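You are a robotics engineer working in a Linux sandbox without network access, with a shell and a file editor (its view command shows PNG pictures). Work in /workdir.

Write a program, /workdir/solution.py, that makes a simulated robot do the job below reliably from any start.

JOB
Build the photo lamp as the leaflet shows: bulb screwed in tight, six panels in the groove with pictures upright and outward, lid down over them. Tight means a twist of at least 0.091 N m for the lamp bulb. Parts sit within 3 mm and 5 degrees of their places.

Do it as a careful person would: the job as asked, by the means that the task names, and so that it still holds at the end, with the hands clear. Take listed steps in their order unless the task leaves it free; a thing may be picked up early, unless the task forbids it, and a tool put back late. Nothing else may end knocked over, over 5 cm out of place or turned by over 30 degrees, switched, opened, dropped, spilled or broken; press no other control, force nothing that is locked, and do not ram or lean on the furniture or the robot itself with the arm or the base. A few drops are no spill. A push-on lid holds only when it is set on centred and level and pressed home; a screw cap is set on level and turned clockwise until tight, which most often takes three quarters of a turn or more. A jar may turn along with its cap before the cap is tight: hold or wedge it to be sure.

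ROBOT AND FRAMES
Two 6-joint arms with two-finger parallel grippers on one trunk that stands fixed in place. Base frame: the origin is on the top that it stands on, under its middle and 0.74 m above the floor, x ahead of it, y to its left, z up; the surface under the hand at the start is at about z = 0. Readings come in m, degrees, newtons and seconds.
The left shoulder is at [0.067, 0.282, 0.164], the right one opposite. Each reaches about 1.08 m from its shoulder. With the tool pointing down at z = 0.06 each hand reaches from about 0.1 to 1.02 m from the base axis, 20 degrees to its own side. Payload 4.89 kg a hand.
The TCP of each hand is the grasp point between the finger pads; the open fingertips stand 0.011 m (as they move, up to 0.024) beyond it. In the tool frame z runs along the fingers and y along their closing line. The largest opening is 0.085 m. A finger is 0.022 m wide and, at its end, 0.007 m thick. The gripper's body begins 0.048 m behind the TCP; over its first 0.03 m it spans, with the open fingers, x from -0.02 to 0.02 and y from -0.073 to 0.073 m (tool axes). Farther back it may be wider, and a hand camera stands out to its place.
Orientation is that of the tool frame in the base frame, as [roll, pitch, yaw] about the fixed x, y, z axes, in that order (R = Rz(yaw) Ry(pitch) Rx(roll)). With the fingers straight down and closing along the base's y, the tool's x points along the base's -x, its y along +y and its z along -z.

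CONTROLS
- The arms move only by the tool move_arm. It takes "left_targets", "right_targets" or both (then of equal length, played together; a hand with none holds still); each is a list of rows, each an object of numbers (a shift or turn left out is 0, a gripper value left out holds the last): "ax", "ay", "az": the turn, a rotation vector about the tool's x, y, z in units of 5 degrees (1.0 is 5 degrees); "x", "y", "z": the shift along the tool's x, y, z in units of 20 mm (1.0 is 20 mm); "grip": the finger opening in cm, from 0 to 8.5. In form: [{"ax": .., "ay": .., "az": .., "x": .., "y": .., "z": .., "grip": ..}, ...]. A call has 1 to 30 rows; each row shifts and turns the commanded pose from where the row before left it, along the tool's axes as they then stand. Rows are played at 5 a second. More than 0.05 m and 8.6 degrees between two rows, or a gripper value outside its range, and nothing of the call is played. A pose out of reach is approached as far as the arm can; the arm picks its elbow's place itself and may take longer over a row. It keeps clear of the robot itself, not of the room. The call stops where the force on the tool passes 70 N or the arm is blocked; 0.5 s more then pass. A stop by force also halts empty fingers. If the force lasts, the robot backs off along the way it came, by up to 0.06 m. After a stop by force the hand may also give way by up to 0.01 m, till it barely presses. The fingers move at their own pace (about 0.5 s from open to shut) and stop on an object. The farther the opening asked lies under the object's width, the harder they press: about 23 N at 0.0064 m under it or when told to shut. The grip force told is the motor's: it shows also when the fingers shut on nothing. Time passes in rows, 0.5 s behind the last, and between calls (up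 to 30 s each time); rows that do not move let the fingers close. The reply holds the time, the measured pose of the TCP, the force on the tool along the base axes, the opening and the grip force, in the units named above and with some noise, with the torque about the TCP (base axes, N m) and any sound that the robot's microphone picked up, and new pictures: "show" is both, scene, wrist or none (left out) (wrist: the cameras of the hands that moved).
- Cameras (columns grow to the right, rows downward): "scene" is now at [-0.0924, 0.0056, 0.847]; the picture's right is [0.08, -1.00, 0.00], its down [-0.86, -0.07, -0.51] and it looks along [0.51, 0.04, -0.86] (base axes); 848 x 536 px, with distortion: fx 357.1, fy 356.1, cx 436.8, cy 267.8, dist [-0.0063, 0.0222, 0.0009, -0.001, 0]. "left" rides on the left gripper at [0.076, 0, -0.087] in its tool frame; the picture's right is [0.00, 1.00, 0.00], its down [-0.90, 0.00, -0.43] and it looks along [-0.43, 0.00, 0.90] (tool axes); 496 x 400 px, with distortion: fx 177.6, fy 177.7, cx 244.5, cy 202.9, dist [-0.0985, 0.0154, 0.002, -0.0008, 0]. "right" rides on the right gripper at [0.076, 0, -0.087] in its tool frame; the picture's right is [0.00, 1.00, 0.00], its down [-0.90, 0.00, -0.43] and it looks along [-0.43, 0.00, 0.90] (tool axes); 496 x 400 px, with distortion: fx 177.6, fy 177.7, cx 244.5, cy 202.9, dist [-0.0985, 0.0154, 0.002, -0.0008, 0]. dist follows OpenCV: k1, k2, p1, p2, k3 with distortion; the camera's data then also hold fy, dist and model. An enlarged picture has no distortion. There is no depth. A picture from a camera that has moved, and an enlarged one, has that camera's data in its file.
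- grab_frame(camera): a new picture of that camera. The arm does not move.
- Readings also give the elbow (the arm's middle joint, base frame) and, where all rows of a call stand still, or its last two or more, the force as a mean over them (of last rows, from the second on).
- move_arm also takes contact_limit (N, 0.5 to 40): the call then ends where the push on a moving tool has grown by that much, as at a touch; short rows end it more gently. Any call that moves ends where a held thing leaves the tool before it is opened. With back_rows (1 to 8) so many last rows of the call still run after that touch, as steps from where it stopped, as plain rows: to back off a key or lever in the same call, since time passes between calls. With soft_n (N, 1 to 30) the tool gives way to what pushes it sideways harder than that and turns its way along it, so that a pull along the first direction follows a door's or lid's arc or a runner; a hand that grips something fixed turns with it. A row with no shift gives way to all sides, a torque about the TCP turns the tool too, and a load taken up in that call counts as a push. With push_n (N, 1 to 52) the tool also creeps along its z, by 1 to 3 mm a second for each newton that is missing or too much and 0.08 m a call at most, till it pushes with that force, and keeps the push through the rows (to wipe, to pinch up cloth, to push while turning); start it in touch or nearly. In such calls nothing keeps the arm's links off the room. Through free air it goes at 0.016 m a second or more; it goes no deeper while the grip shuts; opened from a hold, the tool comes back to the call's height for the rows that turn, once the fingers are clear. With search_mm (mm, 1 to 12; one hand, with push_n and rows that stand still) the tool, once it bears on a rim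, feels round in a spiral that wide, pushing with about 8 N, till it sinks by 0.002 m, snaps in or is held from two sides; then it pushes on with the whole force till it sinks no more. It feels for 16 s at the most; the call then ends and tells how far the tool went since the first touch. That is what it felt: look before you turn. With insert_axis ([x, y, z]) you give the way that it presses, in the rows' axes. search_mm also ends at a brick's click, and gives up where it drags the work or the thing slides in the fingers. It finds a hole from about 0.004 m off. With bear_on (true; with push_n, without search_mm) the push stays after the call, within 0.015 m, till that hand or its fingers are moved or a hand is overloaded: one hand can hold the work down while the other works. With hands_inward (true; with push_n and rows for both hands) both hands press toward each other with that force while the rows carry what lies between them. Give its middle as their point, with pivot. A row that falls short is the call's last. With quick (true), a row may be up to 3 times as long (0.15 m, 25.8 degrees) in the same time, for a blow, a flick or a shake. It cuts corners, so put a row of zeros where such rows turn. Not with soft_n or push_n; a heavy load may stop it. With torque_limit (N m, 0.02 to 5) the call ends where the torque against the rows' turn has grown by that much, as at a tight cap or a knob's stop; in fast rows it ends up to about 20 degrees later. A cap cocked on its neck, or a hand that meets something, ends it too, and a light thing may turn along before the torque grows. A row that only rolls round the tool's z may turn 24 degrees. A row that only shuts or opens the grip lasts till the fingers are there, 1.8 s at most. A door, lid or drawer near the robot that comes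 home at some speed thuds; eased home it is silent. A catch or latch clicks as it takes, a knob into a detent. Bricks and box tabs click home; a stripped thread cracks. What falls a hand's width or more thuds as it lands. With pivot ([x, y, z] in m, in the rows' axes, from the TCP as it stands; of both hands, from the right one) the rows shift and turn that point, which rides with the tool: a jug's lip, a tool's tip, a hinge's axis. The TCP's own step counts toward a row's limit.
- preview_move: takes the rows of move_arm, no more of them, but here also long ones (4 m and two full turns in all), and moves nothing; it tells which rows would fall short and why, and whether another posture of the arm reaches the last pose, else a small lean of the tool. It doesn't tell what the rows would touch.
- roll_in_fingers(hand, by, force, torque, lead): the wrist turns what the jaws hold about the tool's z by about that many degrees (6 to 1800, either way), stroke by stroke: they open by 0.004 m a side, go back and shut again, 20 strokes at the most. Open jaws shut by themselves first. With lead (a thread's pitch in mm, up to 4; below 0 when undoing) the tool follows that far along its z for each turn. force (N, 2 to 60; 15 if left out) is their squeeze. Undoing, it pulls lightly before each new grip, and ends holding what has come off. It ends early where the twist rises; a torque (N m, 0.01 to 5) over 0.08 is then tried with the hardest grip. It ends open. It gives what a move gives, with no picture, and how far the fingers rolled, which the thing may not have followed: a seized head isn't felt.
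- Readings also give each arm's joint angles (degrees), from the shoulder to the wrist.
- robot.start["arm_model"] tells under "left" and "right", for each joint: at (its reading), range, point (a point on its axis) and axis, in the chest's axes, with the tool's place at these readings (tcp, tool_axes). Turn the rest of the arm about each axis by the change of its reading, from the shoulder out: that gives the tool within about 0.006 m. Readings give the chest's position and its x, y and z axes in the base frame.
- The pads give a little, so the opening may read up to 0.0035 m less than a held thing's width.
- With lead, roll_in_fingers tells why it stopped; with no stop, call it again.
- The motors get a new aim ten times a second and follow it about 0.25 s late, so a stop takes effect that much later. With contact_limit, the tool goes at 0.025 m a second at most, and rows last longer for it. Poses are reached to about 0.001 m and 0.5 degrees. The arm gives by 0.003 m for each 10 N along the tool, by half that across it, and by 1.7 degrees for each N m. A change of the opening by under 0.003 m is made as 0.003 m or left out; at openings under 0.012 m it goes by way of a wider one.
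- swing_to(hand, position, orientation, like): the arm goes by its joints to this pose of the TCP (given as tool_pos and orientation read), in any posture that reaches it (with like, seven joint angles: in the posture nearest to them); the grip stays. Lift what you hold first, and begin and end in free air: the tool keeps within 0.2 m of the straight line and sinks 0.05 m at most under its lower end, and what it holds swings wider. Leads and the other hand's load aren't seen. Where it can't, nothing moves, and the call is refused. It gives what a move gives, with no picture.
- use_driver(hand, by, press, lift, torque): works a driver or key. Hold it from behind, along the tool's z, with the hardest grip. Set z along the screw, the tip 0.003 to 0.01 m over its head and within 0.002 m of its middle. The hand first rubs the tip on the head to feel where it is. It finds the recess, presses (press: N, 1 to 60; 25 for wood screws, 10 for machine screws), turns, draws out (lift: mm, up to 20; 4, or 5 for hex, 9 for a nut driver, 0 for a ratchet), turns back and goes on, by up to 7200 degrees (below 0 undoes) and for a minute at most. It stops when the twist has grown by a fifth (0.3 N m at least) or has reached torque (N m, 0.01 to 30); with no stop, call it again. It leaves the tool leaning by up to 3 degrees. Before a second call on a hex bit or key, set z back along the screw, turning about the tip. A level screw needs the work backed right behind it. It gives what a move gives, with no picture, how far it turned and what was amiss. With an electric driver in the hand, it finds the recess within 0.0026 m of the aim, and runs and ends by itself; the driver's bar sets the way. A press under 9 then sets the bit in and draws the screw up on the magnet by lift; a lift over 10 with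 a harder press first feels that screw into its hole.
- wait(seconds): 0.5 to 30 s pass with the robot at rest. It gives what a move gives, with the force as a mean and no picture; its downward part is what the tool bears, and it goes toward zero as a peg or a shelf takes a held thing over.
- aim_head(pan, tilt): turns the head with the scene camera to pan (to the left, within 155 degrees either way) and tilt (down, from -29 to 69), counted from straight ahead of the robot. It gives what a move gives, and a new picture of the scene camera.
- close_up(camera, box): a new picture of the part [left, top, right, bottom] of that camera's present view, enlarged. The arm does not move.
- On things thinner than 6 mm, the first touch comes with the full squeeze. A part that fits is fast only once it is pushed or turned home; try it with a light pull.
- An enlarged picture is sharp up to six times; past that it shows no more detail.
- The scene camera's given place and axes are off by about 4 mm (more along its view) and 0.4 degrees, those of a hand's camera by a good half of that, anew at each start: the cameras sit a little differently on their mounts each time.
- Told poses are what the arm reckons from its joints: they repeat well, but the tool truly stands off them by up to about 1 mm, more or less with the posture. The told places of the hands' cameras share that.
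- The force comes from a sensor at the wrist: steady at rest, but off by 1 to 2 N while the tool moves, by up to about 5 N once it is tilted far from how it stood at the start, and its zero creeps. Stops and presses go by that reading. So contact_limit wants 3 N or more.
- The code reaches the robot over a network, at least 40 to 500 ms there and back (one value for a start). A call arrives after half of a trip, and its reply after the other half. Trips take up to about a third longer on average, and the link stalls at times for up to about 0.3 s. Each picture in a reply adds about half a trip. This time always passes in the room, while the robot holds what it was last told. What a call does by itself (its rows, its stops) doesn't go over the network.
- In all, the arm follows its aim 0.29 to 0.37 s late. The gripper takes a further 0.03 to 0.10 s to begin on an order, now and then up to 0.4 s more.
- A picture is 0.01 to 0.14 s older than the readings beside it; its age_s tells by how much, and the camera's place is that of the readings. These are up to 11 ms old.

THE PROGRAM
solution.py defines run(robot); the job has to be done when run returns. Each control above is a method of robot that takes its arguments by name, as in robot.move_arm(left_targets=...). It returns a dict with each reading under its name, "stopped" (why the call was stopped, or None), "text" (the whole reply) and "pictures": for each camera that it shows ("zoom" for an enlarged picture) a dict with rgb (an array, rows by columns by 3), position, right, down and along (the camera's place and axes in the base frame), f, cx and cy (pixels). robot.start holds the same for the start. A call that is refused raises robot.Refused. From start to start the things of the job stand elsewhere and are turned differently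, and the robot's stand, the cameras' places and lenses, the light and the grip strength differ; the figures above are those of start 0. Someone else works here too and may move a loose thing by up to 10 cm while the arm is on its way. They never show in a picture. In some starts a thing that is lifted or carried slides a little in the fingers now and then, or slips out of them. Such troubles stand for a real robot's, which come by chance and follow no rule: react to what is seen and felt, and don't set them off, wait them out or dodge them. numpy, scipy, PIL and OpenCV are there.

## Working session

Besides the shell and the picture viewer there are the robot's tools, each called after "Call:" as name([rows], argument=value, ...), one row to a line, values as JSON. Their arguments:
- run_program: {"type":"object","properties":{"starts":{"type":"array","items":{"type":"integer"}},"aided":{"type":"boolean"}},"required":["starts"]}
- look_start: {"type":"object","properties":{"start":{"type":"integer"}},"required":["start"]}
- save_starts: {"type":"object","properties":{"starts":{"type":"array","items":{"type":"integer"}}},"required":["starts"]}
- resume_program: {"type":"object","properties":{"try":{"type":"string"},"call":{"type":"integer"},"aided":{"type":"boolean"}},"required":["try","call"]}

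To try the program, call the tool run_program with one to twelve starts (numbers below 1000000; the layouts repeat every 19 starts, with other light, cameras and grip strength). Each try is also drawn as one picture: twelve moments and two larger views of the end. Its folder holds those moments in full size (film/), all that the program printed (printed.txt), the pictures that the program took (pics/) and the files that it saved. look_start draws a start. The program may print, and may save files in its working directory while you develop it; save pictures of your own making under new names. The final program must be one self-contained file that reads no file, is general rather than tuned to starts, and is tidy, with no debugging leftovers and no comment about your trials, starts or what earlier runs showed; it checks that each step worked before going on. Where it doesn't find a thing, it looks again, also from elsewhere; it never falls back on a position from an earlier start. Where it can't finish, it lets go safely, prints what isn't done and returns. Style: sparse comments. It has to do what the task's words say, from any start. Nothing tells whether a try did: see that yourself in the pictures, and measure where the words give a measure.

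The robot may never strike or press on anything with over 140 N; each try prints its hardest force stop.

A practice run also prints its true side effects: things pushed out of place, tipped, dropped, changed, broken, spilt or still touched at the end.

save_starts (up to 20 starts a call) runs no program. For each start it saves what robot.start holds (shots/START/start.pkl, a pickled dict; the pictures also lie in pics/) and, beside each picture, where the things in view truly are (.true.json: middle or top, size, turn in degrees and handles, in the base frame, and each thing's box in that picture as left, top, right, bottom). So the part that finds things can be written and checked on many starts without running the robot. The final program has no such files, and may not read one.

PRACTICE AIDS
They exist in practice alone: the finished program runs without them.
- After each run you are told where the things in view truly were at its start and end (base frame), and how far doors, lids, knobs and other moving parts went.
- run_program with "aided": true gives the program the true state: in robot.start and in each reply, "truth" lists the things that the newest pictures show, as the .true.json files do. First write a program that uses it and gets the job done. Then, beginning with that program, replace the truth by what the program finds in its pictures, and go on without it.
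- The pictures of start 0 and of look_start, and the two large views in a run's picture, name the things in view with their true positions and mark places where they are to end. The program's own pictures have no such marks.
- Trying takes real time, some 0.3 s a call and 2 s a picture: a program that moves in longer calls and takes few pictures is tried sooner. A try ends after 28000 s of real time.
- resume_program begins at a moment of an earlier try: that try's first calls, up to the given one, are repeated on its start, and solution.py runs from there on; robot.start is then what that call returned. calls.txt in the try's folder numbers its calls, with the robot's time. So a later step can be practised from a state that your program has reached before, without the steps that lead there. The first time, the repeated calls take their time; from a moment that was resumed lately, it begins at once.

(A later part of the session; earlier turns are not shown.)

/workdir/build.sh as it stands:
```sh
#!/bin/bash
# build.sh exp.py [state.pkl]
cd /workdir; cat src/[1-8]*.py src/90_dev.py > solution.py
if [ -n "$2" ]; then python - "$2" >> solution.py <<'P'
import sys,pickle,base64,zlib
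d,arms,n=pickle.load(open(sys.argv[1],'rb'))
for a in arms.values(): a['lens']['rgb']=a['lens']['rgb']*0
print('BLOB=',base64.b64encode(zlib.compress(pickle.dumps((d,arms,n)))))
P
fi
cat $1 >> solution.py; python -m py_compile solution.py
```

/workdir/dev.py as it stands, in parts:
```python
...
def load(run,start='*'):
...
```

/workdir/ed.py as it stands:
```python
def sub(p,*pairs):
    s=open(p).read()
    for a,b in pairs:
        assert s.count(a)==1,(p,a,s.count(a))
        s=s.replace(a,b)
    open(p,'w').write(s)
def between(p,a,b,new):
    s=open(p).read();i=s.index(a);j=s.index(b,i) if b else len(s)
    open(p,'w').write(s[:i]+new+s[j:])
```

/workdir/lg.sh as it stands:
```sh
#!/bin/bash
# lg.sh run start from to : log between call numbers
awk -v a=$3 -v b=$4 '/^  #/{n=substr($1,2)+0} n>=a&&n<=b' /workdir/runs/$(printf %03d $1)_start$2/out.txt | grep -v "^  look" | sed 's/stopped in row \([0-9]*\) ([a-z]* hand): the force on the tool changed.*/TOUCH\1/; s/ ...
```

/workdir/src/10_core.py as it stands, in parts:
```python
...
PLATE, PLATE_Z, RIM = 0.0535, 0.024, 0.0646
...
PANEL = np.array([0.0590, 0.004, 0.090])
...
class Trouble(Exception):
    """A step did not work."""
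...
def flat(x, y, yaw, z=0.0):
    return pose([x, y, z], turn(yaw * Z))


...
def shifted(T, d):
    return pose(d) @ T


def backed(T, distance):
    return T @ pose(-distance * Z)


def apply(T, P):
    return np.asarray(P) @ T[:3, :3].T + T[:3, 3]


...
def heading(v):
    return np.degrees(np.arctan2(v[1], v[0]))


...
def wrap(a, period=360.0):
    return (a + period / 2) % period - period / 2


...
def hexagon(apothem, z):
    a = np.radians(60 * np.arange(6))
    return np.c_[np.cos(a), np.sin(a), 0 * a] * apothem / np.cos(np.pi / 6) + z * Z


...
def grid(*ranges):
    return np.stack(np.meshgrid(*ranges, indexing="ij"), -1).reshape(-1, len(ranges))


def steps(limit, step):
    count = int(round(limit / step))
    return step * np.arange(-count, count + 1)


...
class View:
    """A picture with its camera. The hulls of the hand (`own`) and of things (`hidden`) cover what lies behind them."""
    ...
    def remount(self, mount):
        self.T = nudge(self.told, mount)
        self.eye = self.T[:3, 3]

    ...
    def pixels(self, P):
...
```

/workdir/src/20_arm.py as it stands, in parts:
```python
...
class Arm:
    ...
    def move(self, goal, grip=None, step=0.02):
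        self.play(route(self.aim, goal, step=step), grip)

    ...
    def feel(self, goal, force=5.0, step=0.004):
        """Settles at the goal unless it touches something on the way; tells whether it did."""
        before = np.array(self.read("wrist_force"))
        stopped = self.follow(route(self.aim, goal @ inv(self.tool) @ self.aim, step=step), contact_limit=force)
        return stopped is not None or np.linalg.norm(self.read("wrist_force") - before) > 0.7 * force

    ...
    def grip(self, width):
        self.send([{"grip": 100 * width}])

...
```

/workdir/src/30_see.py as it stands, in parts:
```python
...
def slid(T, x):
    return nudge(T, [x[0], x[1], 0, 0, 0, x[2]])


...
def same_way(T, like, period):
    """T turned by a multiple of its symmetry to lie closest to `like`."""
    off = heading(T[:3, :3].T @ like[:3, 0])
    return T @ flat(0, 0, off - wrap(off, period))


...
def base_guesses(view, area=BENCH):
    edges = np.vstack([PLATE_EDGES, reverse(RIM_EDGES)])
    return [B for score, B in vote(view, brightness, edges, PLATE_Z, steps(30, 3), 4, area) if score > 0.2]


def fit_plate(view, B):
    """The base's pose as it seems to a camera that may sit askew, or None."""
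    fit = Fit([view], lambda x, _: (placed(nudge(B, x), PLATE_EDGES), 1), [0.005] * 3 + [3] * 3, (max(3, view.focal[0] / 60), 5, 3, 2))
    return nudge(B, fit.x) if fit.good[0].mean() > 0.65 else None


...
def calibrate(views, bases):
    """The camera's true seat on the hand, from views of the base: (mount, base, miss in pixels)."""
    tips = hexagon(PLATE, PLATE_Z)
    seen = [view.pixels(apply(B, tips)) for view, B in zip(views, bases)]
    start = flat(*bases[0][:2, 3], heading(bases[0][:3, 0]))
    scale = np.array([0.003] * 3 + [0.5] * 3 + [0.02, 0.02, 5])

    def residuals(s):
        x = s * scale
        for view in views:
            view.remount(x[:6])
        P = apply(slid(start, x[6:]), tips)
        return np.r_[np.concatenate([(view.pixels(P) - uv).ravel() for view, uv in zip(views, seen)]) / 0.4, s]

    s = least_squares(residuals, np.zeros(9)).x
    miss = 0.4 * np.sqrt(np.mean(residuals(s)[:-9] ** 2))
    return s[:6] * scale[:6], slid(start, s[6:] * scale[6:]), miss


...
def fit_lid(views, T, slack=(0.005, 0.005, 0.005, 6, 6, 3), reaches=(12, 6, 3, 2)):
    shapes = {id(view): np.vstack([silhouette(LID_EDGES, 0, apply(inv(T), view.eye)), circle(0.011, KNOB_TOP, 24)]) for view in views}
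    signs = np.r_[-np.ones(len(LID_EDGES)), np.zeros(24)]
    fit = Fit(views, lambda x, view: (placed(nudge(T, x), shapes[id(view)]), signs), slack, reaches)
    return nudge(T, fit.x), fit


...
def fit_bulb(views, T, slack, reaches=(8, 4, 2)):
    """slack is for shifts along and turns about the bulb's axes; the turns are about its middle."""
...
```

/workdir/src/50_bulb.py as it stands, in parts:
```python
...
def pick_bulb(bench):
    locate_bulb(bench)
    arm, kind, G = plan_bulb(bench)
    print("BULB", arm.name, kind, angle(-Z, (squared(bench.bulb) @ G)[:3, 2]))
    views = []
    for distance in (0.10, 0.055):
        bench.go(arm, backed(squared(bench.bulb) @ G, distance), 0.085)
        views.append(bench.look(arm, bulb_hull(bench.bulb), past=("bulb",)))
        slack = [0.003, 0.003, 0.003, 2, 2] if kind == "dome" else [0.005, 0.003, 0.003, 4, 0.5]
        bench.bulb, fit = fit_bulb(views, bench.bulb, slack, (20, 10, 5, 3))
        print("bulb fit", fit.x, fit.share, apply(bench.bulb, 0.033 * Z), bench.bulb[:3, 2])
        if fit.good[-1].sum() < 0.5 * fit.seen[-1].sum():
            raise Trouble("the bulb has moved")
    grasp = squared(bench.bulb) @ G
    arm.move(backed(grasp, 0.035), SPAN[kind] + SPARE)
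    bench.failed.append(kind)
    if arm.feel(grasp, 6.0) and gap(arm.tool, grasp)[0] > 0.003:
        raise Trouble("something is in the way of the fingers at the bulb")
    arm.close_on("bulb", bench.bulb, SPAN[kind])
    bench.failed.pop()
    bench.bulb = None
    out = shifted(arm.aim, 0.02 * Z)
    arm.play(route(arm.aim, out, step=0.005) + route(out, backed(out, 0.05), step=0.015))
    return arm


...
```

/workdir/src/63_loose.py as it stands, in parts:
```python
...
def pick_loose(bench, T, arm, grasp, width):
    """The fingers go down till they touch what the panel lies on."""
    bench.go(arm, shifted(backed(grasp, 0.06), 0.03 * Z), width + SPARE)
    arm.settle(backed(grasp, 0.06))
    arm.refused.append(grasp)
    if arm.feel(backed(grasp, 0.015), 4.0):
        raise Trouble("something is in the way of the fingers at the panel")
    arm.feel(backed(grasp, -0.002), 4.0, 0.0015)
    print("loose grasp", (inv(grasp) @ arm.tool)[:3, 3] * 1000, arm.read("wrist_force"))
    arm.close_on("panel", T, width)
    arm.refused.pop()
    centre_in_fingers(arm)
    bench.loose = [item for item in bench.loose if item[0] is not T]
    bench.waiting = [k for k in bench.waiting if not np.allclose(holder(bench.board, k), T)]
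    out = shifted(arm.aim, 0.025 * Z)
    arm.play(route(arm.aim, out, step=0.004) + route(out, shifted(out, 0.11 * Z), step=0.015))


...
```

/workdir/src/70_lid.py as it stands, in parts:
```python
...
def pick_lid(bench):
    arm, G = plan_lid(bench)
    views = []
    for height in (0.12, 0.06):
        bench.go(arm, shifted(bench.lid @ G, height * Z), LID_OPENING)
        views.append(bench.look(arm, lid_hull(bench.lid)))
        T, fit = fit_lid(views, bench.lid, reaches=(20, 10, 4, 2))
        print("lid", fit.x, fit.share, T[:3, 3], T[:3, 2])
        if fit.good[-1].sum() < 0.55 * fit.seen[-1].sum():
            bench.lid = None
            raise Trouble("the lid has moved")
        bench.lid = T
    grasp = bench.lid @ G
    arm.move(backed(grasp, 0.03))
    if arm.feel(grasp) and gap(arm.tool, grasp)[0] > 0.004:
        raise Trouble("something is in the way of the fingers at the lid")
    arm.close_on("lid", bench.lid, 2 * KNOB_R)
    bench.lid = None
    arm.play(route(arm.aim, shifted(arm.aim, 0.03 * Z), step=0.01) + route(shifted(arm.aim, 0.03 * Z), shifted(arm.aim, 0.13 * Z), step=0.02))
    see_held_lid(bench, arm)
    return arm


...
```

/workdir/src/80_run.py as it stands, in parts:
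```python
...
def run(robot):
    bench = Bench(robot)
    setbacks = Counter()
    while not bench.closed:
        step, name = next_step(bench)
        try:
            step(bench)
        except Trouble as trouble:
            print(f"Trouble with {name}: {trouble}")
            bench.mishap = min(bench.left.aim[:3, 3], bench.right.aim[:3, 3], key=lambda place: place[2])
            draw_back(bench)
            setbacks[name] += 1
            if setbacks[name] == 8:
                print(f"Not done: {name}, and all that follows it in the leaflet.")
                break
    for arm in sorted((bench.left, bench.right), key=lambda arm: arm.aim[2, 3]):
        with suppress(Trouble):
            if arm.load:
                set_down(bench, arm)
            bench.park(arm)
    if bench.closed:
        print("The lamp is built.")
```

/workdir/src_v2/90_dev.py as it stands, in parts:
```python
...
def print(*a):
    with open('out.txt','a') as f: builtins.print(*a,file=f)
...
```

View /workdir/m1.png

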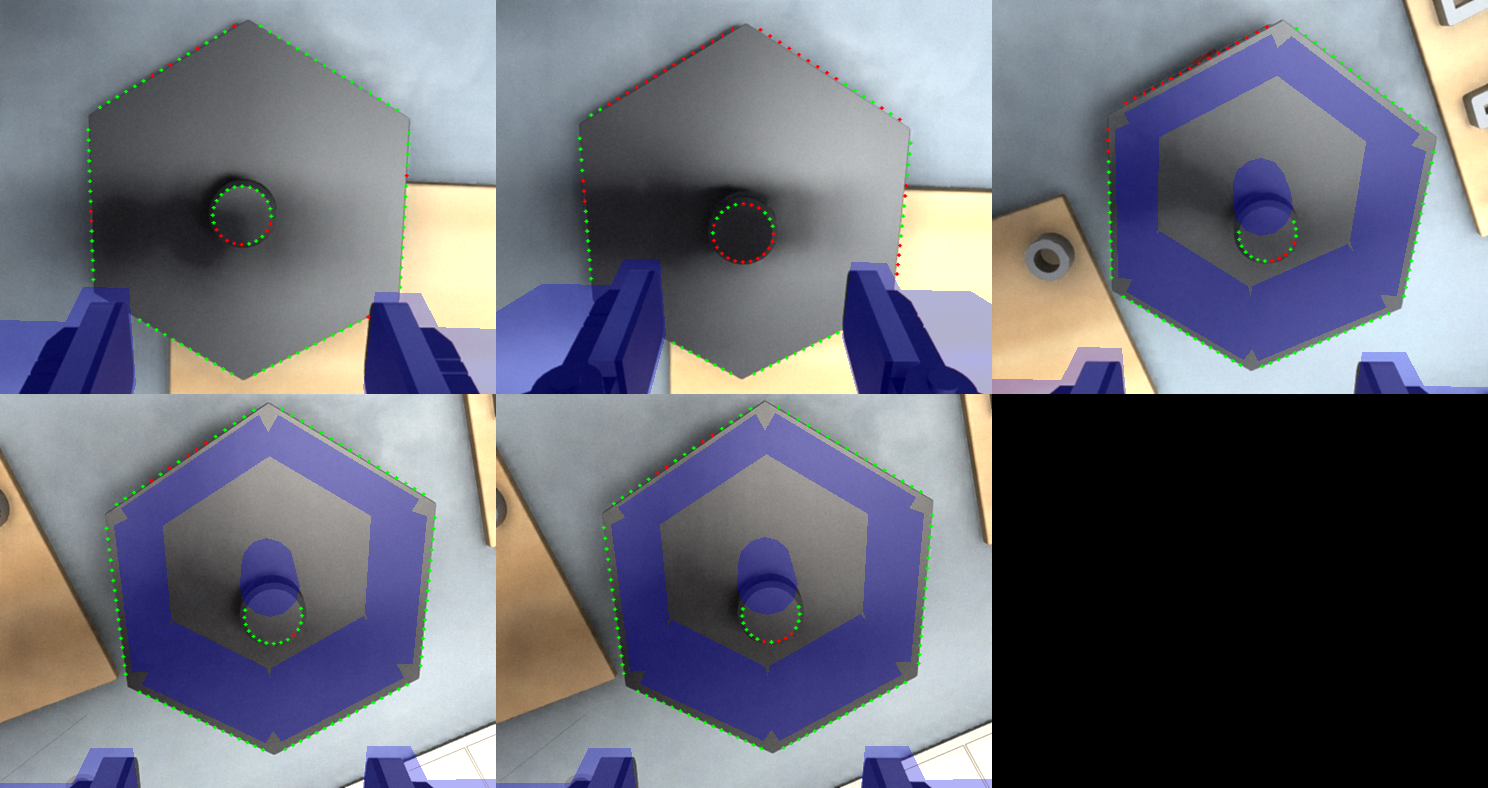

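```bash
cd /workdir && python - <<'E'
from ed import *
between('src/70_lid.py','        T, fit = fit_lid(views, bench.lid, reaches=(20, 10, 4, 2))','    grasp = bench.lid @ G','''        guesses = [shifted(bench.lid, shift) for shift in grid(steps(0.008, 0.008), steps(0.008, 0.008), [0.0])]
        T, fit = max((fit_lid(views, T, reaches=(20, 10, 4, 2)) for T in guesses), key=lambda result: result[1].share)
        print("lid", fit.x, fit.share, T[:3, 3], T[:3, 2])
        if fit_lid(views[-1:], T, (0.001, 0.001, 0.001, 1, 1, 1), (4, 2))[1].share < 0.55:
            bench.lid = None
            raise Trouble("the lid has moved")
        bench.lid = T
''')
sub('src/80_run.py',('setbacks[name] == 8','setbacks[name] == 12'))
E
sed -n '/^def pick_lid/,/arm.move(backed/p' src/70_lid.py; grep -n "70\|STOP\|force" runs/031_start58/out.txt | grep -v "changed" | grep "stopped" | cut -c1-260; ./lg.sh 31 58 385 436 190 | grep -v "^reading\|^search"
```

```text
def pick_lid(bench):
    arm, G = plan_lid(bench)
    views = []
    for height in (0.12, 0.06):
        bench.go(arm, shifted(bench.lid @ G, height * Z), LID_OPENING)
        views.append(bench.look(arm, lid_hull(bench.lid)))
        guesses = [shifted(bench.lid, shift) for shift in grid(steps(0.008, 0.008), steps(0.008, 0.008), [0.0])]
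        T, fit = max((fit_lid(views, T, reaches=(20, 10, 4, 2)) for T in guesses), key=lambda result: result[1].share)
        print("lid", fit.x, fit.share, T[:3, 3], T[:3, 2])
        if fit_lid(views[-1:], T, (0.001, 0.001, 0.001, 1, 1, 1), (4, 2))[1].share < 0.55:
            bench.lid = None
            raise Trouble("the lid has moved")
        bench.lid = T
    grasp = bench.lid @ G
    arm.move(backed(grasp, 0.03))
103:  #107 go r t 268.7 [0.2701, -0.1868, 0.0784] err [0. 0. 0.] [0. 0. 0.] F [-0.9, 0.5, -0.1] T -0.09 w 0.026 36.7 stopped in row 12 (right hand): the torque grew by the amount asked; the commanded pose is now the measured one 
480:  #461 grip l t 1087.8 [0.3558, 0.1397, 0.0232] err [-1.2  2.   3.6] [ 0.1  0.7 -0.2] F [1.1, 0.2, -0.2] T -0.03 w 0.0595 36.8 stopped in row 1 (left hand): the force on the tool passed its limit at 70 N (the readings are from after the stop); the commande
 #385 go l [0.3632,0.0559,0.2993] err [-1.3 -0.1 -0.3] [-0. 0.2 0.2] F [0.9,-1.1,-0.3] T 0.01 w 0.0853 0.0 
 #388 go l [0.3633,0.0555,0.2991] err [-1.3 -0.4 -0.7] [0.3 -0. 0.4] F [1.1,-0.2,-0.4] T 0.02 w 0.0853 0.1 
 #392 go l [0.3913,0.0272,0.1905] err [-1.7 -0.1 0.9] [-0.1 0.5 0.3] F [1.6,-0.2,0.6] T 0.02 w 0.0853 0.0 
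 #396 go l [0.3727,0.0939,0.1904] err [-2.3 -0.4 1.2] [-0.1 0.3 0.5] F [0.9,-0.8,0.4] T 0.04 w 0.0853 0.0 
 #399 go l [0.3261,0.0447,0.1893] err [0.2 -0.4 -0.2] [0.2 -0.1 -0.3] F [1.3,-0.1,-0.6] T 0.03 w 0.0853 0.1 
LOOSE 0.9228 [0.364 0.0559 0.0016] [0.035 0.0019 0.9994] [-0.0283 -0.9996 0.0029] 0.8229 158
DRAG left [-0.0078 0.0443 0.] 0 0
 #402 go l [0.3652,0.0556,0.1098] err [0.5 -0. 0.5] [0. -0. -0.4] F [1.3,0.0,0.4] T 0.03 w 0.0 29.9 
 #403 go l [0.365,0.0556,0.0376] err [0.7 0. 0.7] [0.1 -0.1 -0.2] F [0.6,-0.7,1.0] T 0.03 w 0.0 30.3 
 #404 go l [0.3655,0.0558,0.0278] err [0. 0. 0.] [0. 0. 0.] F [1.7,0.0,1.1] T 0.04 w 0.0 26.8 TOUCH10
 #405 wiped l [0.3584,0.0998,0.0278] err [0. 0. 0.] [0. 0. 0.] F [1.9,-2.2,5.0] T 0.03 w 0.0 26.6 
 #406 go l [0.3573,0.1005,0.1056] err [-1. 0.6 -2.2] [0.1 -0.1 0.] F [0.5,0.0,-0.4] T 0.01 w 0.0 29.7 
 #407 go l [0.3651,0.056,0.2994] err [0.7 0.2 -0.4] [0. -0.2 0.1] F [0.9,-0.7,-0.9] T 0.01 w 0.0853 0.1 
 #410 go l [0.3654,0.0555,0.2992] err [1.1 -0.5 -0.4] [0.2 0.1 -0.1] F [1.1,-0.4,-0.8] T 0.02 w 0.0853 0.1 
 #414 go l [0.3651,0.0555,0.299] err [0.6 -0.6 -0.4] [-0. 0.2 -0.2] F [0.7,0.0,-0.4] T 0.01 w 0.0853 0.1 
 #417 go l [0.3778,0.135,0.1893] err [0.8 -0.3 0.1] [0.1 0.2 -0.2] F [1.5,-0.9,0.0] T 0.02 w 0.0853 0.0 
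 #420 go l [0.3173,0.0998,0.1891] err [0.5 -0.5 -0.3] [0.3 0.2 -0.] F [1.2,-0.9,-0.2] T 0.03 w 0.0853 0.2 
 #423 go l [0.3767,0.0651,0.1898] err [-0.1 -0.5 0.] [0.1 0.4 -0.1] F [1.4,-0.4,0.4] T 0.03 w 0.0853 0.0 
LOOSE 0.9210 [0.3572 0.1007 0.0022] [0.0426 -0.0001 0.9991] [-0.0281 -0.9996 0.0011] 0.8385 161
PLAN right 0.059 [0. 0.0113 0.0015] [-0.051 -0.4997 -0.8647] False
 #426 go l [0.5014,0.2886,0.44] err [1. -1.5 0.2] [-0.1 0.1 -0.5] F [1.1,0.0,0.3] T 0.01 w 0.0853 0.0 
 #427 go r [0.3628,0.1744,0.096] err [-0.3 -0.1 -0.3] [-0.1 -0. -0.1] F [-0.1,-0.6,-1.0] T 0.01 w 0.0719 0.0 
 #428 go r [0.363,0.1746,0.0667] err [-0.4 0. 0.2] [-0.2 -0.1 -0.2] F [-0.4,-0.9,-1.3] T 0.02 w 0.0719 0.1 
 #429 go r [0.3613,0.1517,0.0273] err [0. -0.3 0.2] [-0.1 0.2 -0.1] F [-0.3,-0.5,-1.2] T 0.01 w 0.0719 0.0 
 #430 go r [0.3609,0.148,0.0208] err [0. 0. 0.] [0. 0. 0.] F [-0.7,-1.0,0.0] T 0.0 w 0.0719 0.0 TOUCH9
loose grasp [0.2198 -0.4247 -7.344] [-0.7,-1.0,0.0]
 #431 grip r [0.3633,0.1496,0.0249] err [2.4 1.6 4.1] [0.1 -0.7 -0.1] F [3.8,0.7,6.9] T 0.02 w 0.0477 3.3 
 #432 grip r [0.3632,0.1496,0.025] err [2.3 1.6 4.2] [0.1 -0.9 -0.] F [-0.3,-0.8,-1.7] T 0.01 w 0.0728 0.1 
Trouble with panel 6 of 6: the fingers missed the panel
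FAIL run fit_a_panel fetch_loose pick_loose close_on
```

```bash
cd /workdir && python - <<'E'
from ed import *
sub('src/63_loose.py',('''    """The fingers go down till they touch what the panel lies on."""''','''    """The fingers go down till they touch what the panel lies on. They lengthen as they shut, so they narrow above it."""'''),
('''    arm.feel(backed(grasp, -0.002), 4.0, 0.0015)
''','''    if arm.feel(backed(grasp, -0.002), 4.0, 0.0015) and width == PANEL[0]:
        arm.move(backed(arm.aim, 0.003))
        arm.grip(width + 0.004)
        arm.feel(backed(arm.aim, -0.003), 4.0, 0.001)
'''))
E
./lg.sh 31 52 24 100 170 | grep -v "^base"; echo;  ./lg.sh 31 55 28 58 170 | grep -v " go "
```

```text
 #26 go l [0.235,-0.1199,0.168] err [0.7 -0.1 -1.2] [0. -0.1 -0.] F [0.3,0.3,0.0] T 0.0 w 0.0851 0.1 
 #29 go l [0.2501,-0.1448,0.134] err [0. -0.2 -0.2] [-0.1 0.1 0.] F [0.0,0.3,0.2] T 0.02 w 0.0851 0.0 
calibrated left [0.0001 0.0004 0. -0.0012 0.19 0.0901] [0.255 -0.1246 0.] -12.5626 0.2311
CHECKPOINT 31 the bulb
 #32 go l [0.4988,0.2903,0.4388] err [-0.8 -0.2 -0.5] [0.1 0.1 0.1] F [-0.2,-0.3,-0.5] T 0.0 w 0.0851 0.1 
 #33 go r [0.3292,-0.2002,0.3492] err [0.1 -0.2 -0.7] [-0.2 -0.2 -0.2] F [0.0,0.5,-0.1] T 0.0 w 0.0851 0.2 
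bulb guesses [(0.86,array([0.2494,-0.2927,0.0132])),(0.11,array([0.2948,-0.0492,0.0224])),(0.08,array([0.1938,-0.0486,0.0223]))]
bulb near [0.278 -0.2648 0.0133] 0.8509 [0.2494 -0.2892 0.0231] [0.7239 0.6896 0.0201]
BULB right neck 14.9999
 #38 go r [0.2856,-0.2526,0.1336] err [-0.3 0.5 -0.8] [0. 0.3 -0.1] F [-0.2,0.2,0.4] T 0.05 w 0.0851 0.1 
bulb fit [0.0029 0.0012 0.0003 0.3796 -0.154] 0.8064 [0.2726 -0.2654 0.0209] [0.7284 0.6847 0.0228]
 #41 go r [0.2766,-0.2603,0.0877] err [-0.4 -0.3 -0.2] [0.1 0.4 -0.2] F [-0.4,1.2,0.1] T 0.07 w 0.0851 0.1 
bulb fit [0.0012 0.0002 0.0002 -0.0222 -0.2561] 0.5241 [0.2727 -0.265 0.0197] [0.7281 0.6849 0.0273]
Trouble with the bulb: the bulb has moved
FAIL run fit_the_bulb pick_bulb
 #48 go r [0.2878,-0.2487,0.1456] err [-0.5 0.7 -0.3] [0. 0.3 -0.2] F [-0.6,0.4,-0.6] T 0.01 w 0.0851 0.1 
CHECKPOINT 48 the bulb
 #49 go r [0.3288,-0.1999,0.3489] err [-0. 0.1 -0.6] [-0.2 0. -0.1] F [0.3,0.2,0.0] T -0.02 w 0.0851 0.0 
bulb guesses [(0.84,array([0.3057,-0.2386,0.0177])),(0.17,array([0.3247,-0.1757,0.01])),(0.09,array([0.3787,-0.1871,0.01])),(0.04,array([0.2446,-0.0629,0.0101])),(0.03,ar
bulb near [0.2759 -0.2653 0.0176] 0.8495 [0.2493 -0.289 0.0225] [0.7239 0.6896 0.0195]
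BULB right neck 14.9999
 #54 go r [0.2856,-0.2532,0.1335] err [-0.2 0.2 -0.7] [0.1 0. -0.1] F [-0.6,1.2,-0.4] T 0.07 w 0.0851 0.0 
bulb fit [0.0022 0.0012 0.0004 0.2567 -0.0751] 0.8064 [0.2727 -0.2651 0.021] [0.727 0.6863 0.0208]
 #57 go r [0.276,-0.2601,0.088] err [-0.8 0.2 -0.] [0.1 0. 0.2] F [-0.5,0.6,-0.3] T 0.06 w 0.0851 0.0 
bulb fit [0.0007 0.0001 0. -0.0039 0.2908] 0.8064 [0.2727 -0.265 0.0203] [0.727 0.6864 0.0158]
 #60 go r [0.2724,-0.2632,0.0681] err [-0.8 0.6 -0.2] [0. 0. -0.2] F [-0.6,0.7,-0.2] T 0.05 w 0.0396 0.1 
 #61 go r [0.2666,-0.2702,0.0338] err [-0.7 0.4 -0.9] [0. 0.1 -0.4] F [-0.9,0.8,-0.1] T 0.08 w 0.0396 0.1 
 #62 grip r [0.2668,-0.2698,0.035] err [-0.5 0.8 0.3] [0. -0.1 0.1] F [-0.8,0.8,3.3] T 0.07 w 0.0251 33.3 
 #63 go r [0.2755,-0.2615,0.102] err [-1.2 0.2 -1.] [0. 0.1 0.1] F [-0.3,0.9,-1.2] T 0.03 w 0.0251 32.8 
 #64 go r [0.2994,-0.0502,0.1785] err [0.3 -0. -1.3] [-0.1 0.1 -0.1] F [-1.0,-1.1,-0.1] T -0.1 w 0.0251 32.9 
 #65 go l [0.2987,0.0196,0.2444] err [-0.7 -0.3 -0.9] [0.3 -0. -0.] F [1.1,-1.8,1.0] T -0.1 w 0.0851 0.1 
held bulb [-2.1109 0.6285 -2.3353] [-0.4814 -1.3549 -0.] 0.7241 42
 #70 go l [0.2988,-0.001,0.225] err [-0. -0.4 -0.5] [-0.1 -0. -0.2] F [0.6,-1.9,1.0] T -0.03 w 0.0393 0.1 
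 #71 go l [0.299,-0.0213,0.1971] err [0.1 -0.8 -0.6] [-0.1 -0.1 0.] F [0.8,-1.8,1.4] T -0.06 w 0.0393 0.0 
 #72 grip l [0.299,-0.0211,0.1971] err [0.1 -0.6 -0.6] [-0.2 -0.1 0.] F [0.4,-1.6,1.6] T -0.01 w 0.0363 32.4 
 #73 grip l [0.299,-0.0211,0.1971] err [0.1 -0.6 -0.6] [-0.2 -0.1 0.] F [0.5,-1.8,1.0] T -0.04 w 0.0399 0.1 
Trouble with the bulb: the fingers missed the bulb
FAIL run fit_the_bulb pass_bulb take_from close_on
 #78 go l [0.2979,0.0138,0.2458] err [-0.6 -0.7 -0.6] [-0.2 -0.1 0.] F [1.0,-2.1,0.9] T -0.09 w 0.0399 0.0 
 #79 go r [0.2991,-0.0505,0.239] err [0.1 -0.4 -0.8] [-0.1 0.1 -0.2] F [-1.1,-0.8,-0.2] T -0.12 w 0.0251 32.9 
CHECKPOINT 79 the bulb
 #80 go l [0.4996,0.2901,0.4389] err [-0.3 -0.3 -0.6] [-0.4 -0.1 -0.] F [-0.2,-0.1,-0.7] T 0.02 w 0.0399 0.0 
 #81 go r [0.299,-0.0495,0.1788] err [-0. 0.6 -0.9] [-0.1 0.2 -0.2] F [-0.5,-1.4,0.1] T -0.05 w 0.0251 32.6 
 #82 go l [0.2977,0.0148,0.246] err [-1.4 -0.2 -0.4] [0.3 -0.2 -0.] F [0.8,-1.9,1.1] T -0.07 w 0.0851 0.0 
held bulb [0.2758 -0.1602 0.6812] [0.0308 0.6405 0.] 0.8245 47
 #87 go l [0.2983,0.0008,0.2243] err [-0.6 -0.8 -0.9] [0.2 -0.1 0.2] F [0.6,-2.0,1.3] T -0.05 w 0.0393 0.1 
 #88 go l [0.2995,-0.0193,0.1975] err [0.2 -0.8 -0.7] [0.2 -0. 0.1] F [0.7,-1.7,0.9] T -0.05 w 0.0393 0.0 
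 #89 grip l [0.2993,-0.0191,0.1984] err [0. -0.6 0.2] [0.1 -0. 0.1] F [0.3,-1.1,3.4] T -0.09 w 0.0251 32.6 
 #90 grip r [0.2992,-0.0498,0.1789] err [0.2 0.3 -0.8] [-0.1 0.2 -0.2] F [-0.8,-0.7,0.6] T -0.08 w 0.0393 0.1 
 #91 go r [0.2991,-0.0854,0.2274] err [0.1 0.3 -0.7] [-0.1 0.1 -0.3] F [-1.2,-1.0,-0.1] T -0.12 w 0.0393 0.1 
 #92 go r [0.4996,-0.2895,0.4384] err [-0.1 -0.1 -1.2] [0. 0. -0.3] F [-0.4,0.2,-0.4] T 0.0 w 0.0393 0.1 
 #93 go l [0.2999,-0.0503,0.1797] err [0.2 -0.3 0.3] [0.1 -0.1 -0.1] F [0.7,-2.4,1.6] T -0.06 w 0.0251 33.1 
 #94 go r [0.2992,-0.1442,0.2166] err [0.2 0.2 -0.5] [-0.2 0.2 -0.3] F [-0.8,-1.3,0.6] T -0.1 w 0.0851 0.1 
held bulb [-0.2275 -1.621 -2.095] [-1.9639 0.021 0.] 0.6666 46
 #99 go r [0.4987,-0.2906,0.4387] err [-0.3 -0.4 -0.9] [0.1 -0. -0.1] F [-0.8,0.1,-0.1] T 0.0 w 0.0851 0.1 
 #100 go l [0.2551,-0.1242,0.1343] err [0.9 -0.8 0.5] [0.1 -0.2 0.1] F [0.0,0.0,0.3] T 0.01 w 0.0251 32.4 

calibrated left [0.0018 0.0023 -0.0037 -0.299 0.1854 0.1693] [0.2852 -0.041 0.] -12.4996 0.2088
CHECKPOINT 31 the bulb
bulb guesses [(0.83,array([0.342 ,-0.2161,0.0118])),(0.27,array([0.3153,-0.2425,0.0227])),(0.15,array([0.3998,-0.3279,0.0102])),(0.11,array([0.371 ,-0.0826,0.01])),(0.04,
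bulb near [0.3022 -0.2203 0.0118] 0.8241 [0.2649 -0.2227 0.021] [0.9974 0.0708 0.01]
BULB right neck 0.0
bulb fit [-0.0008 0. 0.0003 0.0603 0.1913] 0.8548 [0.2981 -0.2203 0.0221] [0.9975 0.0697 0.0066]
bulb fit [-0. -0. 0. -0.0013 0.1846] 0.4435 [0.2982 -0.2203 0.0221] [0.9976 0.0698 0.0034]
Trouble with the bulb: the bulb has moved
FAIL run fit_the_bulb pick_bulb
CHECKPOINT 48 the bulb
bulb guesses [(0.83,array([0.2792,-0.2155,0.0124])),(0.13,array([0.3079,-0.1359,0.0101])),(0.12,array([0.4009,-0.3273,0.0102])),(0.07,array([0.3646,-0.0852,0.0102])),(0.0
bulb near [0.2393 -0.2186 0.0125] 0.8297 [0.2039 -0.2197 0.023] [0.9988 0.0438 0.0219]
BULB right neck 0.0
bulb fit [0.001 -0.0002 -0.0004 -0.1314 -0.3874] 0.8548 [0.2365 -0.2185 0.0227] [0.9985 0.0461 0.0287]
bulb fit [0.0002 0. 0.0001 0.0254 -0.2747] 0.8548 [0.2366 -0.2185 0.0225] [0.9984 0.0456 0.0335]
```

```bash
cd /workdir && python - <<'E'
from ed import *
sub('src/50_bulb.py',("        if fit.good[-1].sum() < 0.5 * fit.seen[-1].sum():","        if fit_bulb(views[-1:], bench.bulb, [0.001, 0.001, 0.001, 1, 1], (4, 2))[1].share < 0.5:"))
E
cat runs/02[7-9]_*/out.txt runs/03*/out.txt | grep "^Trouble" | sed 's/panel [0-9] of 6/panel/' | sort | uniq -c | sort -rn; cat > t21.py <<'E'
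from dev import *
import glob,re
def cal(views,bases,sr,px,arm_noise):
    tips = hexagon(PLATE, PLATE_Z)
    seen = [view.pixels(apply(B, tips)) for view, B in zip(views, bases)]
    start = flat(*bases[0][:2, 3], heading(bases[0][:3, 0]))
    scale = np.array([0.003] * 3 + [sr] * 3 + [0.02, 0.02, 5]+[arm_noise]*(3*len(views)))
    def residuals(s):
        x = s * scale
        for view in views: view.remount(x[:6])
        P = apply(slid(start, x[6:9]), tips)
        return np.r_[np.concatenate([(view.pixels(P+d) - uv).ravel() for view, uv,d in zip(views, seen,x[9:].reshape(-1,3))]) / px, s]
    s = least_squares(residuals, np.zeros(len(scale))).x
    for view in views: view.remount(np.zeros(6))
    return s[:6] * scale[:6], slid(start, (s * scale)[6:9])
data=[]
for d in sorted(glob.glob('runs/02[79]_*')+glob.glob('runs/03[01]_*')):
    r,s=re.findall(r'\d+',d);V=[]
    with open(d+'/views.pkl','rb') as f:
        for _ in range(11):
            x=pickle.load(f);v=View.__new__(View);v.own=[];v.__dict__.update(x);v.rgb=v.rgb.astype(np.float32);V.append(v)
    item=[]
    for h in('right','left'):
        vs=[v for v in V if v.hand==h and v.dist is None and not v.mount.any()][:4];bs=[]
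        for v in vs:
            b0=v.state['base']
            bs.append(next((B for B in (fit_plate(v,same_way(B,b0,60)) for B in base_guesses(v,(b0[:3,3],.11))) if B is not None),None))
        if len(vs)>=3 and all(b is not None for b in bs): item.append((vs,bs))
    if len(item)==2: data.append((d,item))
print(len(data))
for sr,px,an in ((.5,.4,1e-7),(.25,.4,1e-7),(.2,.8,1e-7),(.25,.4,.0002),(.2,.4,.0003),(.2,.4,.0006)):
    D=[];M=[]
    for d,item in data:
        (m1,b1),(m2,b2)=(cal(vs,bs,sr,px,an) for vs,bs in item)
        D.append([*(b1-b2)[:2,3]*1000,wrap(heading(b1[:3,0])-heading(b2[:3,0]),60)]);M+=[m1,m2]
    print(sr,px,an,np.mean(D,0),np.std(D,0),np.abs(D).max(0),np.std(M,0),np.mean(M,0))
E
python t21.py
```

```text
     53 Trouble with panel: the panel slipped out of the fingers
     18 Trouble with panel: the fingers missed the panel
     11 Trouble with panel: can't make out the panel's picture
      9 Trouble with the lid: the lid slipped out of the fingers
      9 Trouble with panel: something is in the way of the fingers at the panel
      7 Trouble with the lid: the lid has moved
      7 Trouble with the bulb: can't find the bulb
      7 Trouble with panel: the panel does not find the base's rim
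      7 Trouble with panel: the loose panel is not where it was
      7 Trouble with panel: no panel can be brought to the groove
      6 Trouble with the lid: can't find the lid
      4 Trouble with the bulb: the bulb slipped out of the fingers
      3 Trouble with the bulb: the bulb has moved
      3 Trouble with the bulb: something is in the way of the fingers at the bulb
      2 Trouble with the lid: the right arm fell short of its aim
      2 Trouble with the bulb: the fingers missed the bulb
      1 Trouble with the bulb: the bulb does not enter the socket
      1 Trouble with panel: a panel does not enter the groove
36
0.5 0.4 1e-07 [-0.0779  0.0608 -0.0013] [0.596  0.5767 0.3862] [1.4369 1.6687 1.1108] [0.0014 0.0014 0.0028 0.1853 0.1888 0.2507] [ 0.0001  0.0002  0.0009 -0.0263  0.0223  0.024 ]
0.25 0.4 1e-07 [-0.0776  0.0612  0.003 ] [0.5971 0.5766 0.1886] [1.4394 1.6697 0.5323] [0.0013 0.0014 0.0028 0.1742 0.1531 0.1102] [ 0.0001  0.0002  0.0009 -0.0245  0.0229  0.0184]
0.2 0.8 1e-07 [-0.0775  0.0612  0.0008] [0.5976 0.5765 0.153 ] [1.4399 1.6702 0.2996] [0.0013 0.0014 0.0027 0.1201 0.1039 0.0512] [ 0.0001  0.0002  0.0009 -0.0176  0.0176  0.0103]
0.25 0.4 0.0002 [-0.078   0.0622 -0.0006] [0.5981 0.5719 0.1546] [1.4501 1.6657 0.3112] [0.0013 0.0014 0.0027 0.1312 0.1121 0.0535] [ 0.0002 -0.      0.0009 -0.0727  0.0088  0.0021]
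0.2 0.4 0.0003 [-0.0786  0.0622 -0.0017] [0.5973 0.5698 0.156 ] [1.4526 1.6652 0.3391] [0.0013 0.0014 0.0027 0.1175 0.1009 0.0469] [ 0.0002 -0.      0.0009 -0.07    0.0062  0.0014]
0.2 0.4 0.0006 [-0.0797  0.0623 -0.0024] [0.596  0.5675 0.1567] [1.4537 1.6657 0.3464] [0.0013 0.0014 0.0027 0.1159 0.1001 0.0463] [ 0.0002 -0.      0.0009 -0.0719  0.0052  0.0007]
```

```bash
cd /workdir && python - <<'E'
from ed import *
sub('src/30_see.py',("[0.003] * 3 + [0.5] * 3 + [0.02, 0.02, 5]","[0.003] * 3 + [0.25, 0.2, 0.12] + [0.02, 0.02, 5]"))
E
./build.sh drop.py
```

```text
(no output)
```

Call:
run_program(starts=[59,58,61,62,63,64,65,66])

```text
start 59: the program ran to its end; ended at 1138 s after 539 calls; force stops 0; side effects: none; picture: runs/032_start59/film.png
truly, at the start (base frame, m): photo lamp base middle [0.29, -0.136, 0.02], turned 83.0 degrees; photo panel middle [0.174, 0.134, 0.054], turned -88.0 degrees; photo panel middle [0.226, 0.136, 0.054], turned -88.0 degrees; photo panel middle [0.284, 0.139, 0.054], turned -88.0 degrees; photo panel middle [0.178, 0.034, 0.054], turned -88.0 degrees; photo panel middle [0.23, 0.036, 0.054], turned -88.0 degrees; photo panel middle [0.288, 0.039, 0.054], turned -88.0 degrees; photo lamp lid middle [0.232, -0.482, 0.026], turned 81.0 degrees; photo lamp leaflet middle [0.526, -0.219, 0.133], turned -93.0 degrees; folded cleaning cloth middle [0.89, 0.26, 0.13], turned 180.0 degrees; panel board middle [0.229, 0.086, 0.012], turned -88.0 degrees
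truly, at the end (base frame, m): photo lamp base middle [0.291, -0.135, 0.02], turned 84.0 degrees; photo panel middle [0.235, -0.129, 0.057], turned -96.0 degrees; photo panel middle [0.258, -0.18, 0.057], turned -36.0 degrees; photo panel middle [0.314, -0.186, 0.057], turned 24.0 degrees; photo panel middle [0.269, -0.083, 0.057], turned -156.0 degrees; photo panel middle [0.324, -0.09, 0.057], turned 144.0 degrees; photo panel middle [0.346, -0.142, 0.057], turned 84.0 degrees; photo lamp lid middle [0.291, -0.135, 0.111], turned 83.0 degrees; lamp bulb middle [0.291, -0.135, 0.06], turned 30.0 degrees; photo lamp leaflet middle [0.526, -0.219, 0.133], turned -93.0 degrees

start 58: the program ran to its end; ended at 1188 s after 515 calls; force stops 0; side effects: none; picture: runs/032_start58/film.png
truly, at the start (base frame, m): photo lamp base middle [0.271, -0.186, 0.02], turned 146.0 degrees; photo panel middle [0.189, 0.077, 0.054], turned -92.0 degrees; photo panel middle [0.242, 0.075, 0.054], turned -92.0 degrees; photo panel middle [0.299, 0.073, 0.054], turned -92.0 degrees; photo panel middle [0.186, -0.023, 0.054], turned -92.0 degrees; photo panel middle [0.238, -0.025, 0.054], turned -92.0 degrees; photo panel middle [0.295, -0.027, 0.054], turned -92.0 degrees; photo lamp lid middle [0.229, -0.521, 0.026], turned -73.0 degrees; lamp bulb middle [0.18, -0.326, 0.043], turned -92.0 degrees; photo lamp leaflet middle [0.495, -0.088, 0.133], turned -92.0 degrees; panel board middle [0.24, 0.025, 0.012], turned -92.0 degrees
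truly, at the end (base frame, m): photo lamp base middle [0.269, -0.184, 0.02], turned 144.0 degrees; photo panel middle [0.237, -0.23, 0.057], turned -36.0 degrees; photo panel middle [0.292, -0.235, 0.057], turned 24.0 degrees; photo panel middle [0.325, -0.189, 0.057], turned 84.0 degrees; photo panel middle [0.214, -0.179, 0.057], turned -95.0 degrees; photo panel middle [0.246, -0.134, 0.057], turned -156.0 degrees; photo panel middle [0.301, -0.139, 0.057], turned 144.0 degrees; photo lamp lid middle [0.269, -0.184, 0.111], turned -95.0 degrees; lamp bulb middle [0.269, -0.184, 0.06], turned 46.0 degrees; photo lamp leaflet middle [0.496, -0.088, 0.133], turned -91.0 degrees

start 61: the program ran to its end; ended at 1100 s after 564 calls; force stops 0; side effects: none; picture: runs/032_start61/film.png
truly, at the start (base frame, m): photo lamp base middle [0.282, -0.043, 0.02], turned 9.0 degrees; photo panel middle [0.225, 0.204, 0.054], turned -93.0 degrees; photo panel middle [0.278, 0.201, 0.054], turned -93.0 degrees; photo panel middle [0.335, 0.199, 0.054], turned -93.0 degrees; photo panel middle [0.22, 0.104, 0.054], turned -93.0 degrees; photo panel middle [0.273, 0.101, 0.054], turned -93.0 degrees; photo panel middle [0.33, 0.099, 0.054], turned -93.0 degrees; photo lamp lid middle [0.333, -0.374, 0.025], turned 34.0 degrees; lamp bulb middle [0.29, -0.232, 0.022], turned 12.0 degrees; photo lamp leaflet middle [0.554, -0.107, 0.133], turned -93.0 degrees; panel board middle [0.275, 0.151, 0.012], turned -93.0 degrees; lid board middle [0.293, -0.279, 0.012], turned -87.0 degrees
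truly, at the end (base frame, m): photo lamp base middle [0.282, -0.043, 0.02], turned 9.0 degrees; photo panel middle [0.272, 0.013, 0.057], turned -171.0 degrees; photo panel middle [0.229, -0.023, 0.057], turned -111.0 degrees; photo panel middle [0.238, -0.078, 0.057], turned -51.0 degrees; photo panel middle [0.325, -0.007, 0.057], turned 129.0 degrees; photo panel middle [0.334, -0.064, 0.057], turned 69.0 degrees; photo panel middle [0.291, -0.098, 0.057], turned 9.0 degrees; photo lamp lid middle [0.282, -0.043, 0.111], turned 10.0 degrees; lamp bulb middle [0.282, -0.043, 0.06], turned -119.0 degrees; photo lamp leaflet middle [0.554, -0.107, 0.133], turned -93.0 degrees

start 62: the program ran to its end; ended at 967 s after 583 calls; force stops 0; side effects: none; picture: runs/032_start62/film.png
truly, at the start (base frame, m): photo lamp base middle [0.284, -0.032, 0.02], turned -21.0 degrees; photo panel middle [0.187, 0.225, 0.054], turned -90.0 degrees; photo panel middle [0.24, 0.225, 0.054], turned -90.0 degrees; photo panel middle [0.297, 0.225, 0.054], turned -90.0 degrees; photo panel middle [0.187, 0.125, 0.054], turned -90.0 degrees; photo panel middle [0.24, 0.125, 0.054], turned -90.0 degrees; photo panel middle [0.297, 0.125, 0.054], turned -90.0 degrees; photo lamp lid middle [0.283, -0.308, 0.026], turned -21.0 degrees; lamp bulb middle [0.222, -0.172, 0.022], turned -7.0 degrees; photo lamp leaflet middle [0.508, -0.052, 0.133], turned -87.0 degrees; folded cleaning cloth middle [0.89, 0.36, 0.13], turned 180.0 degrees; lid board middle [0.24, -0.27, 0.012], turned -90.0 degrees
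truly, at the end (base frame, m): photo lamp base middle [0.285, -0.032, 0.02], turned -21.0 degrees; photo panel middle [0.187, 0.225, 0.054], turned -90.0 degrees; photo panel middle [0.24, 0.225, 0.054], turned -90.0 degrees; photo panel middle [0.297, 0.225, 0.054], turned -90.0 degrees; photo panel middle [0.187, 0.125, 0.054], turned -90.0 degrees; photo panel middle [0.24, 0.125, 0.054], turned -90.0 degrees; photo panel middle [0.297, 0.125, 0.054], turned -90.0 degrees; photo lamp lid middle [0.283, -0.308, 0.026], turned -21.0 degrees; lamp bulb middle [0.236, -0.025, 0.037], turned -103.0 degrees; photo lamp leaflet middle [0.508, -0.052, 0.133], turned -87.0 degrees

start 63: the program ran to its end; ended at 4257 s after 1974 calls; force stops 0; side effects: none; picture: runs/032_start63/film.png
truly, at the start (base frame, m): photo lamp base middle [0.29, -0.003, 0.02], turned -88.0 degrees; photo panel middle [0.242, 0.25, 0.054], turned -88.0 degrees; photo panel middle [0.295, 0.251, 0.054], turned -88.0 degrees; photo panel middle [0.352, 0.253, 0.054], turned -88.0 degrees; photo panel middle [0.246, 0.15, 0.054], turned -88.0 degrees; photo panel middle [0.298, 0.151, 0.054], turned -88.0 degrees; photo panel middle [0.356, 0.153, 0.054], turned -88.0 degrees; photo lamp lid middle [0.243, -0.31, 0.024], turned -123.0 degrees; lamp bulb middle [0.284, -0.19, 0.022], turned -113.0 degrees; photo lamp leaflet middle [0.578, -0.023, 0.133], turned -96.0 degrees; folded cleaning cloth middle [0.94, 0.41, 0.13], turned 180.0 degrees; lid board middle [0.314, -0.233, 0.012], turned -96.0 degrees; panel board middle [0.297, 0.201, 0.012], turned -88.0 degrees
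truly, at the end (base frame, m): photo lamp base middle [0.289, -0.002, 0.02], turned -87.0 degrees; photo panel middle [0.345, 0.0, 0.057], turned 92.0 degrees; photo panel middle [0.314, 0.047, 0.057], turned 153.0 degrees; photo panel middle [0.258, 0.047, 0.057], turned -147.0 degrees; photo panel middle [0.32, -0.05, 0.057], turned 33.0 degrees; photo panel middle [0.263, -0.052, 0.057], turned -27.0 degrees; photo panel middle [0.232, -0.005, 0.057], turned -87.0 degrees; photo lamp lid middle [0.187, -0.314, 0.023], turned -125.0 degrees; lamp bulb middle [0.289, -0.002, 0.06], turned 112.0 degrees

start 64: the program ran to its end; ended at 1046 s after 589 calls; force stops 0; side effects: none; picture: runs/032_start64/film.png
truly, at the start (base frame, m): photo lamp base middle [0.302, -0.086, 0.02], turned -134.0 degrees; photo panel middle [0.234, 0.18, 0.054], turned -87.0 degrees; photo panel middle [0.287, 0.183, 0.054], turned -87.0 degrees; photo panel middle [0.344, 0.186, 0.054], turned -87.0 degrees; photo panel middle [0.24, 0.08, 0.054], turned -87.0 degrees; photo panel middle [0.293, 0.083, 0.054], turned -87.0 degrees; photo panel middle [0.35, 0.086, 0.054], turned -87.0 degrees; photo lamp lid middle [0.324, -0.369, 0.026], turned 85.0 degrees; lamp bulb middle [0.342, -0.225, 0.022], turned 140.0 degrees; photo lamp leaflet middle [0.539, -0.033, 0.133], turned -88.0 degrees; folded cleaning cloth middle [0.94, 0.31, 0.13], turned 180.0 degrees; lid board middle [0.284, -0.314, 0.012], turned -99.0 degrees
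truly, at the end (base frame, m): photo lamp base middle [0.3, -0.085, 0.02], turned -134.0 degrees; photo panel middle [0.342, -0.123, 0.057], turned 46.0 degrees; photo panel middle [0.354, -0.069, 0.057], turned 106.0 degrees; photo panel middle [0.313, -0.03, 0.057], turned 166.0 degrees; photo panel middle [0.287, -0.139, 0.057], turned -14.0 degrees; photo panel middle [0.247, -0.1, 0.057], turned -74.0 degrees; photo panel middle [0.26, -0.046, 0.057], turned -134.0 degrees; photo lamp lid middle [0.301, -0.085, 0.111], turned 106.0 degrees; lamp bulb middle [0.3, -0.085, 0.06], turned 117.0 degrees; photo lamp leaflet middle [0.539, -0.033, 0.133], turned -88.0 degrees

start 65: the program ran to its end; ended at 1113 s after 524 calls; force stops 0; side effects: none; picture: runs/032_start65/film.png
truly, at the start (base frame, m): photo lamp base middle [0.339, -0.134, 0.02], turned -7.0 degrees; photo panel middle [0.217, 0.112, 0.054], turned -80.0 degrees; photo panel middle [0.269, 0.121, 0.054], turned -80.0 degrees; photo panel middle [0.326, 0.131, 0.054], turned -80.0 degrees; photo panel middle [0.235, 0.013, 0.054], turned -80.0 degrees; photo panel middle [0.287, 0.023, 0.054], turned -80.0 degrees; photo panel middle [0.343, 0.033, 0.054], turned -80.0 degrees; photo lamp lid middle [0.298, -0.474, 0.026], turned -52.0 degrees; lamp bulb middle [0.278, -0.333, 0.022], turned -129.0 degrees; photo lamp leaflet middle [0.575, -0.174, 0.133], turned -96.0 degrees; panel board middle [0.278, 0.072, 0.012], turned -80.0 degrees; lid board middle [0.308, -0.407, 0.012], turned -70.0 degrees; folded cleaning cloth middle [0.94, 0.26, 0.13], turned 180.0 degrees
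truly, at the end (base frame, m): photo lamp base middle [0.34, -0.133, 0.02], turned -8.0 degrees; photo panel middle [0.348, -0.077, 0.057], turned 172.0 degrees; photo panel middle [0.296, -0.098, 0.057], turned -128.0 degrees; photo panel middle [0.288, -0.154, 0.057], turned -68.0 degrees; photo panel middle [0.392, -0.111, 0.057], turned 112.0 degrees; photo panel middle [0.385, -0.167, 0.057], turned 52.0 degrees; photo panel middle [0.332, -0.188, 0.057], turned -8.0 degrees; photo lamp lid middle [0.341, -0.133, 0.111], turned -68.0 degrees; lamp bulb middle [0.34, -0.133, 0.06], turned 84.0 degrees; photo lamp leaflet middle [0.575, -0.174, 0.133], turned -96.0 degrees

start 66: the program ran to its end; ended at 3835 s after 1872 calls; force stops 0; side effects: none; picture: runs/032_start66/film.png
truly, at the start (base frame, m): photo lamp base middle [0.269, -0.092, 0.02], turned 41.0 degrees; photo panel middle [0.227, 0.183, 0.054], turned -87.0 degrees; photo panel middle [0.28, 0.186, 0.054], turned -87.0 degrees; photo panel middle [0.337, 0.189, 0.054], turned -87.0 degrees; photo panel middle [0.233, 0.083, 0.054], turned -87.0 degrees; photo panel middle [0.286, 0.086, 0.054], turned -87.0 degrees; photo panel middle [0.343, 0.09, 0.054], turned -87.0 degrees; photo lamp lid middle [0.243, -0.397, 0.026], turned 151.0 degrees; lamp bulb middle [0.328, -0.255, 0.022], turned -88.0 degrees; photo lamp leaflet middle [0.56, -0.178, 0.133], turned -86.0 degrees; folded cleaning cloth middle [0.94, 0.31, 0.13], turned 180.0 degrees; lid board middle [0.286, -0.334, 0.012], turned -89.0 degrees
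truly, at the end (base frame, m): photo lamp base middle [0.268, -0.091, 0.02], turned 40.0 degrees; photo panel middle [0.234, -0.05, 0.057], turned -140.0 degrees; photo panel middle [0.288, -0.038, 0.057], turned 160.0 degrees; photo panel middle [0.312, 0.326, 0.03], turned 1.0 degrees; photo panel middle [0.25, -0.144, 0.057], turned -20.0 degrees; photo panel middle [0.213, -0.101, 0.057], turned -81.0 degrees; photo panel middle [0.326, -0.081, 0.057], turned 100.0 degrees; photo lamp lid middle [0.243, -0.397, 0.026], turned 151.0 degrees; lamp bulb middle [0.268, -0.091, 0.06], turned 96.0 degrees; photo lamp leaflet middle [0.56, -0.178, 0.133], turned -86.0 degrees
```

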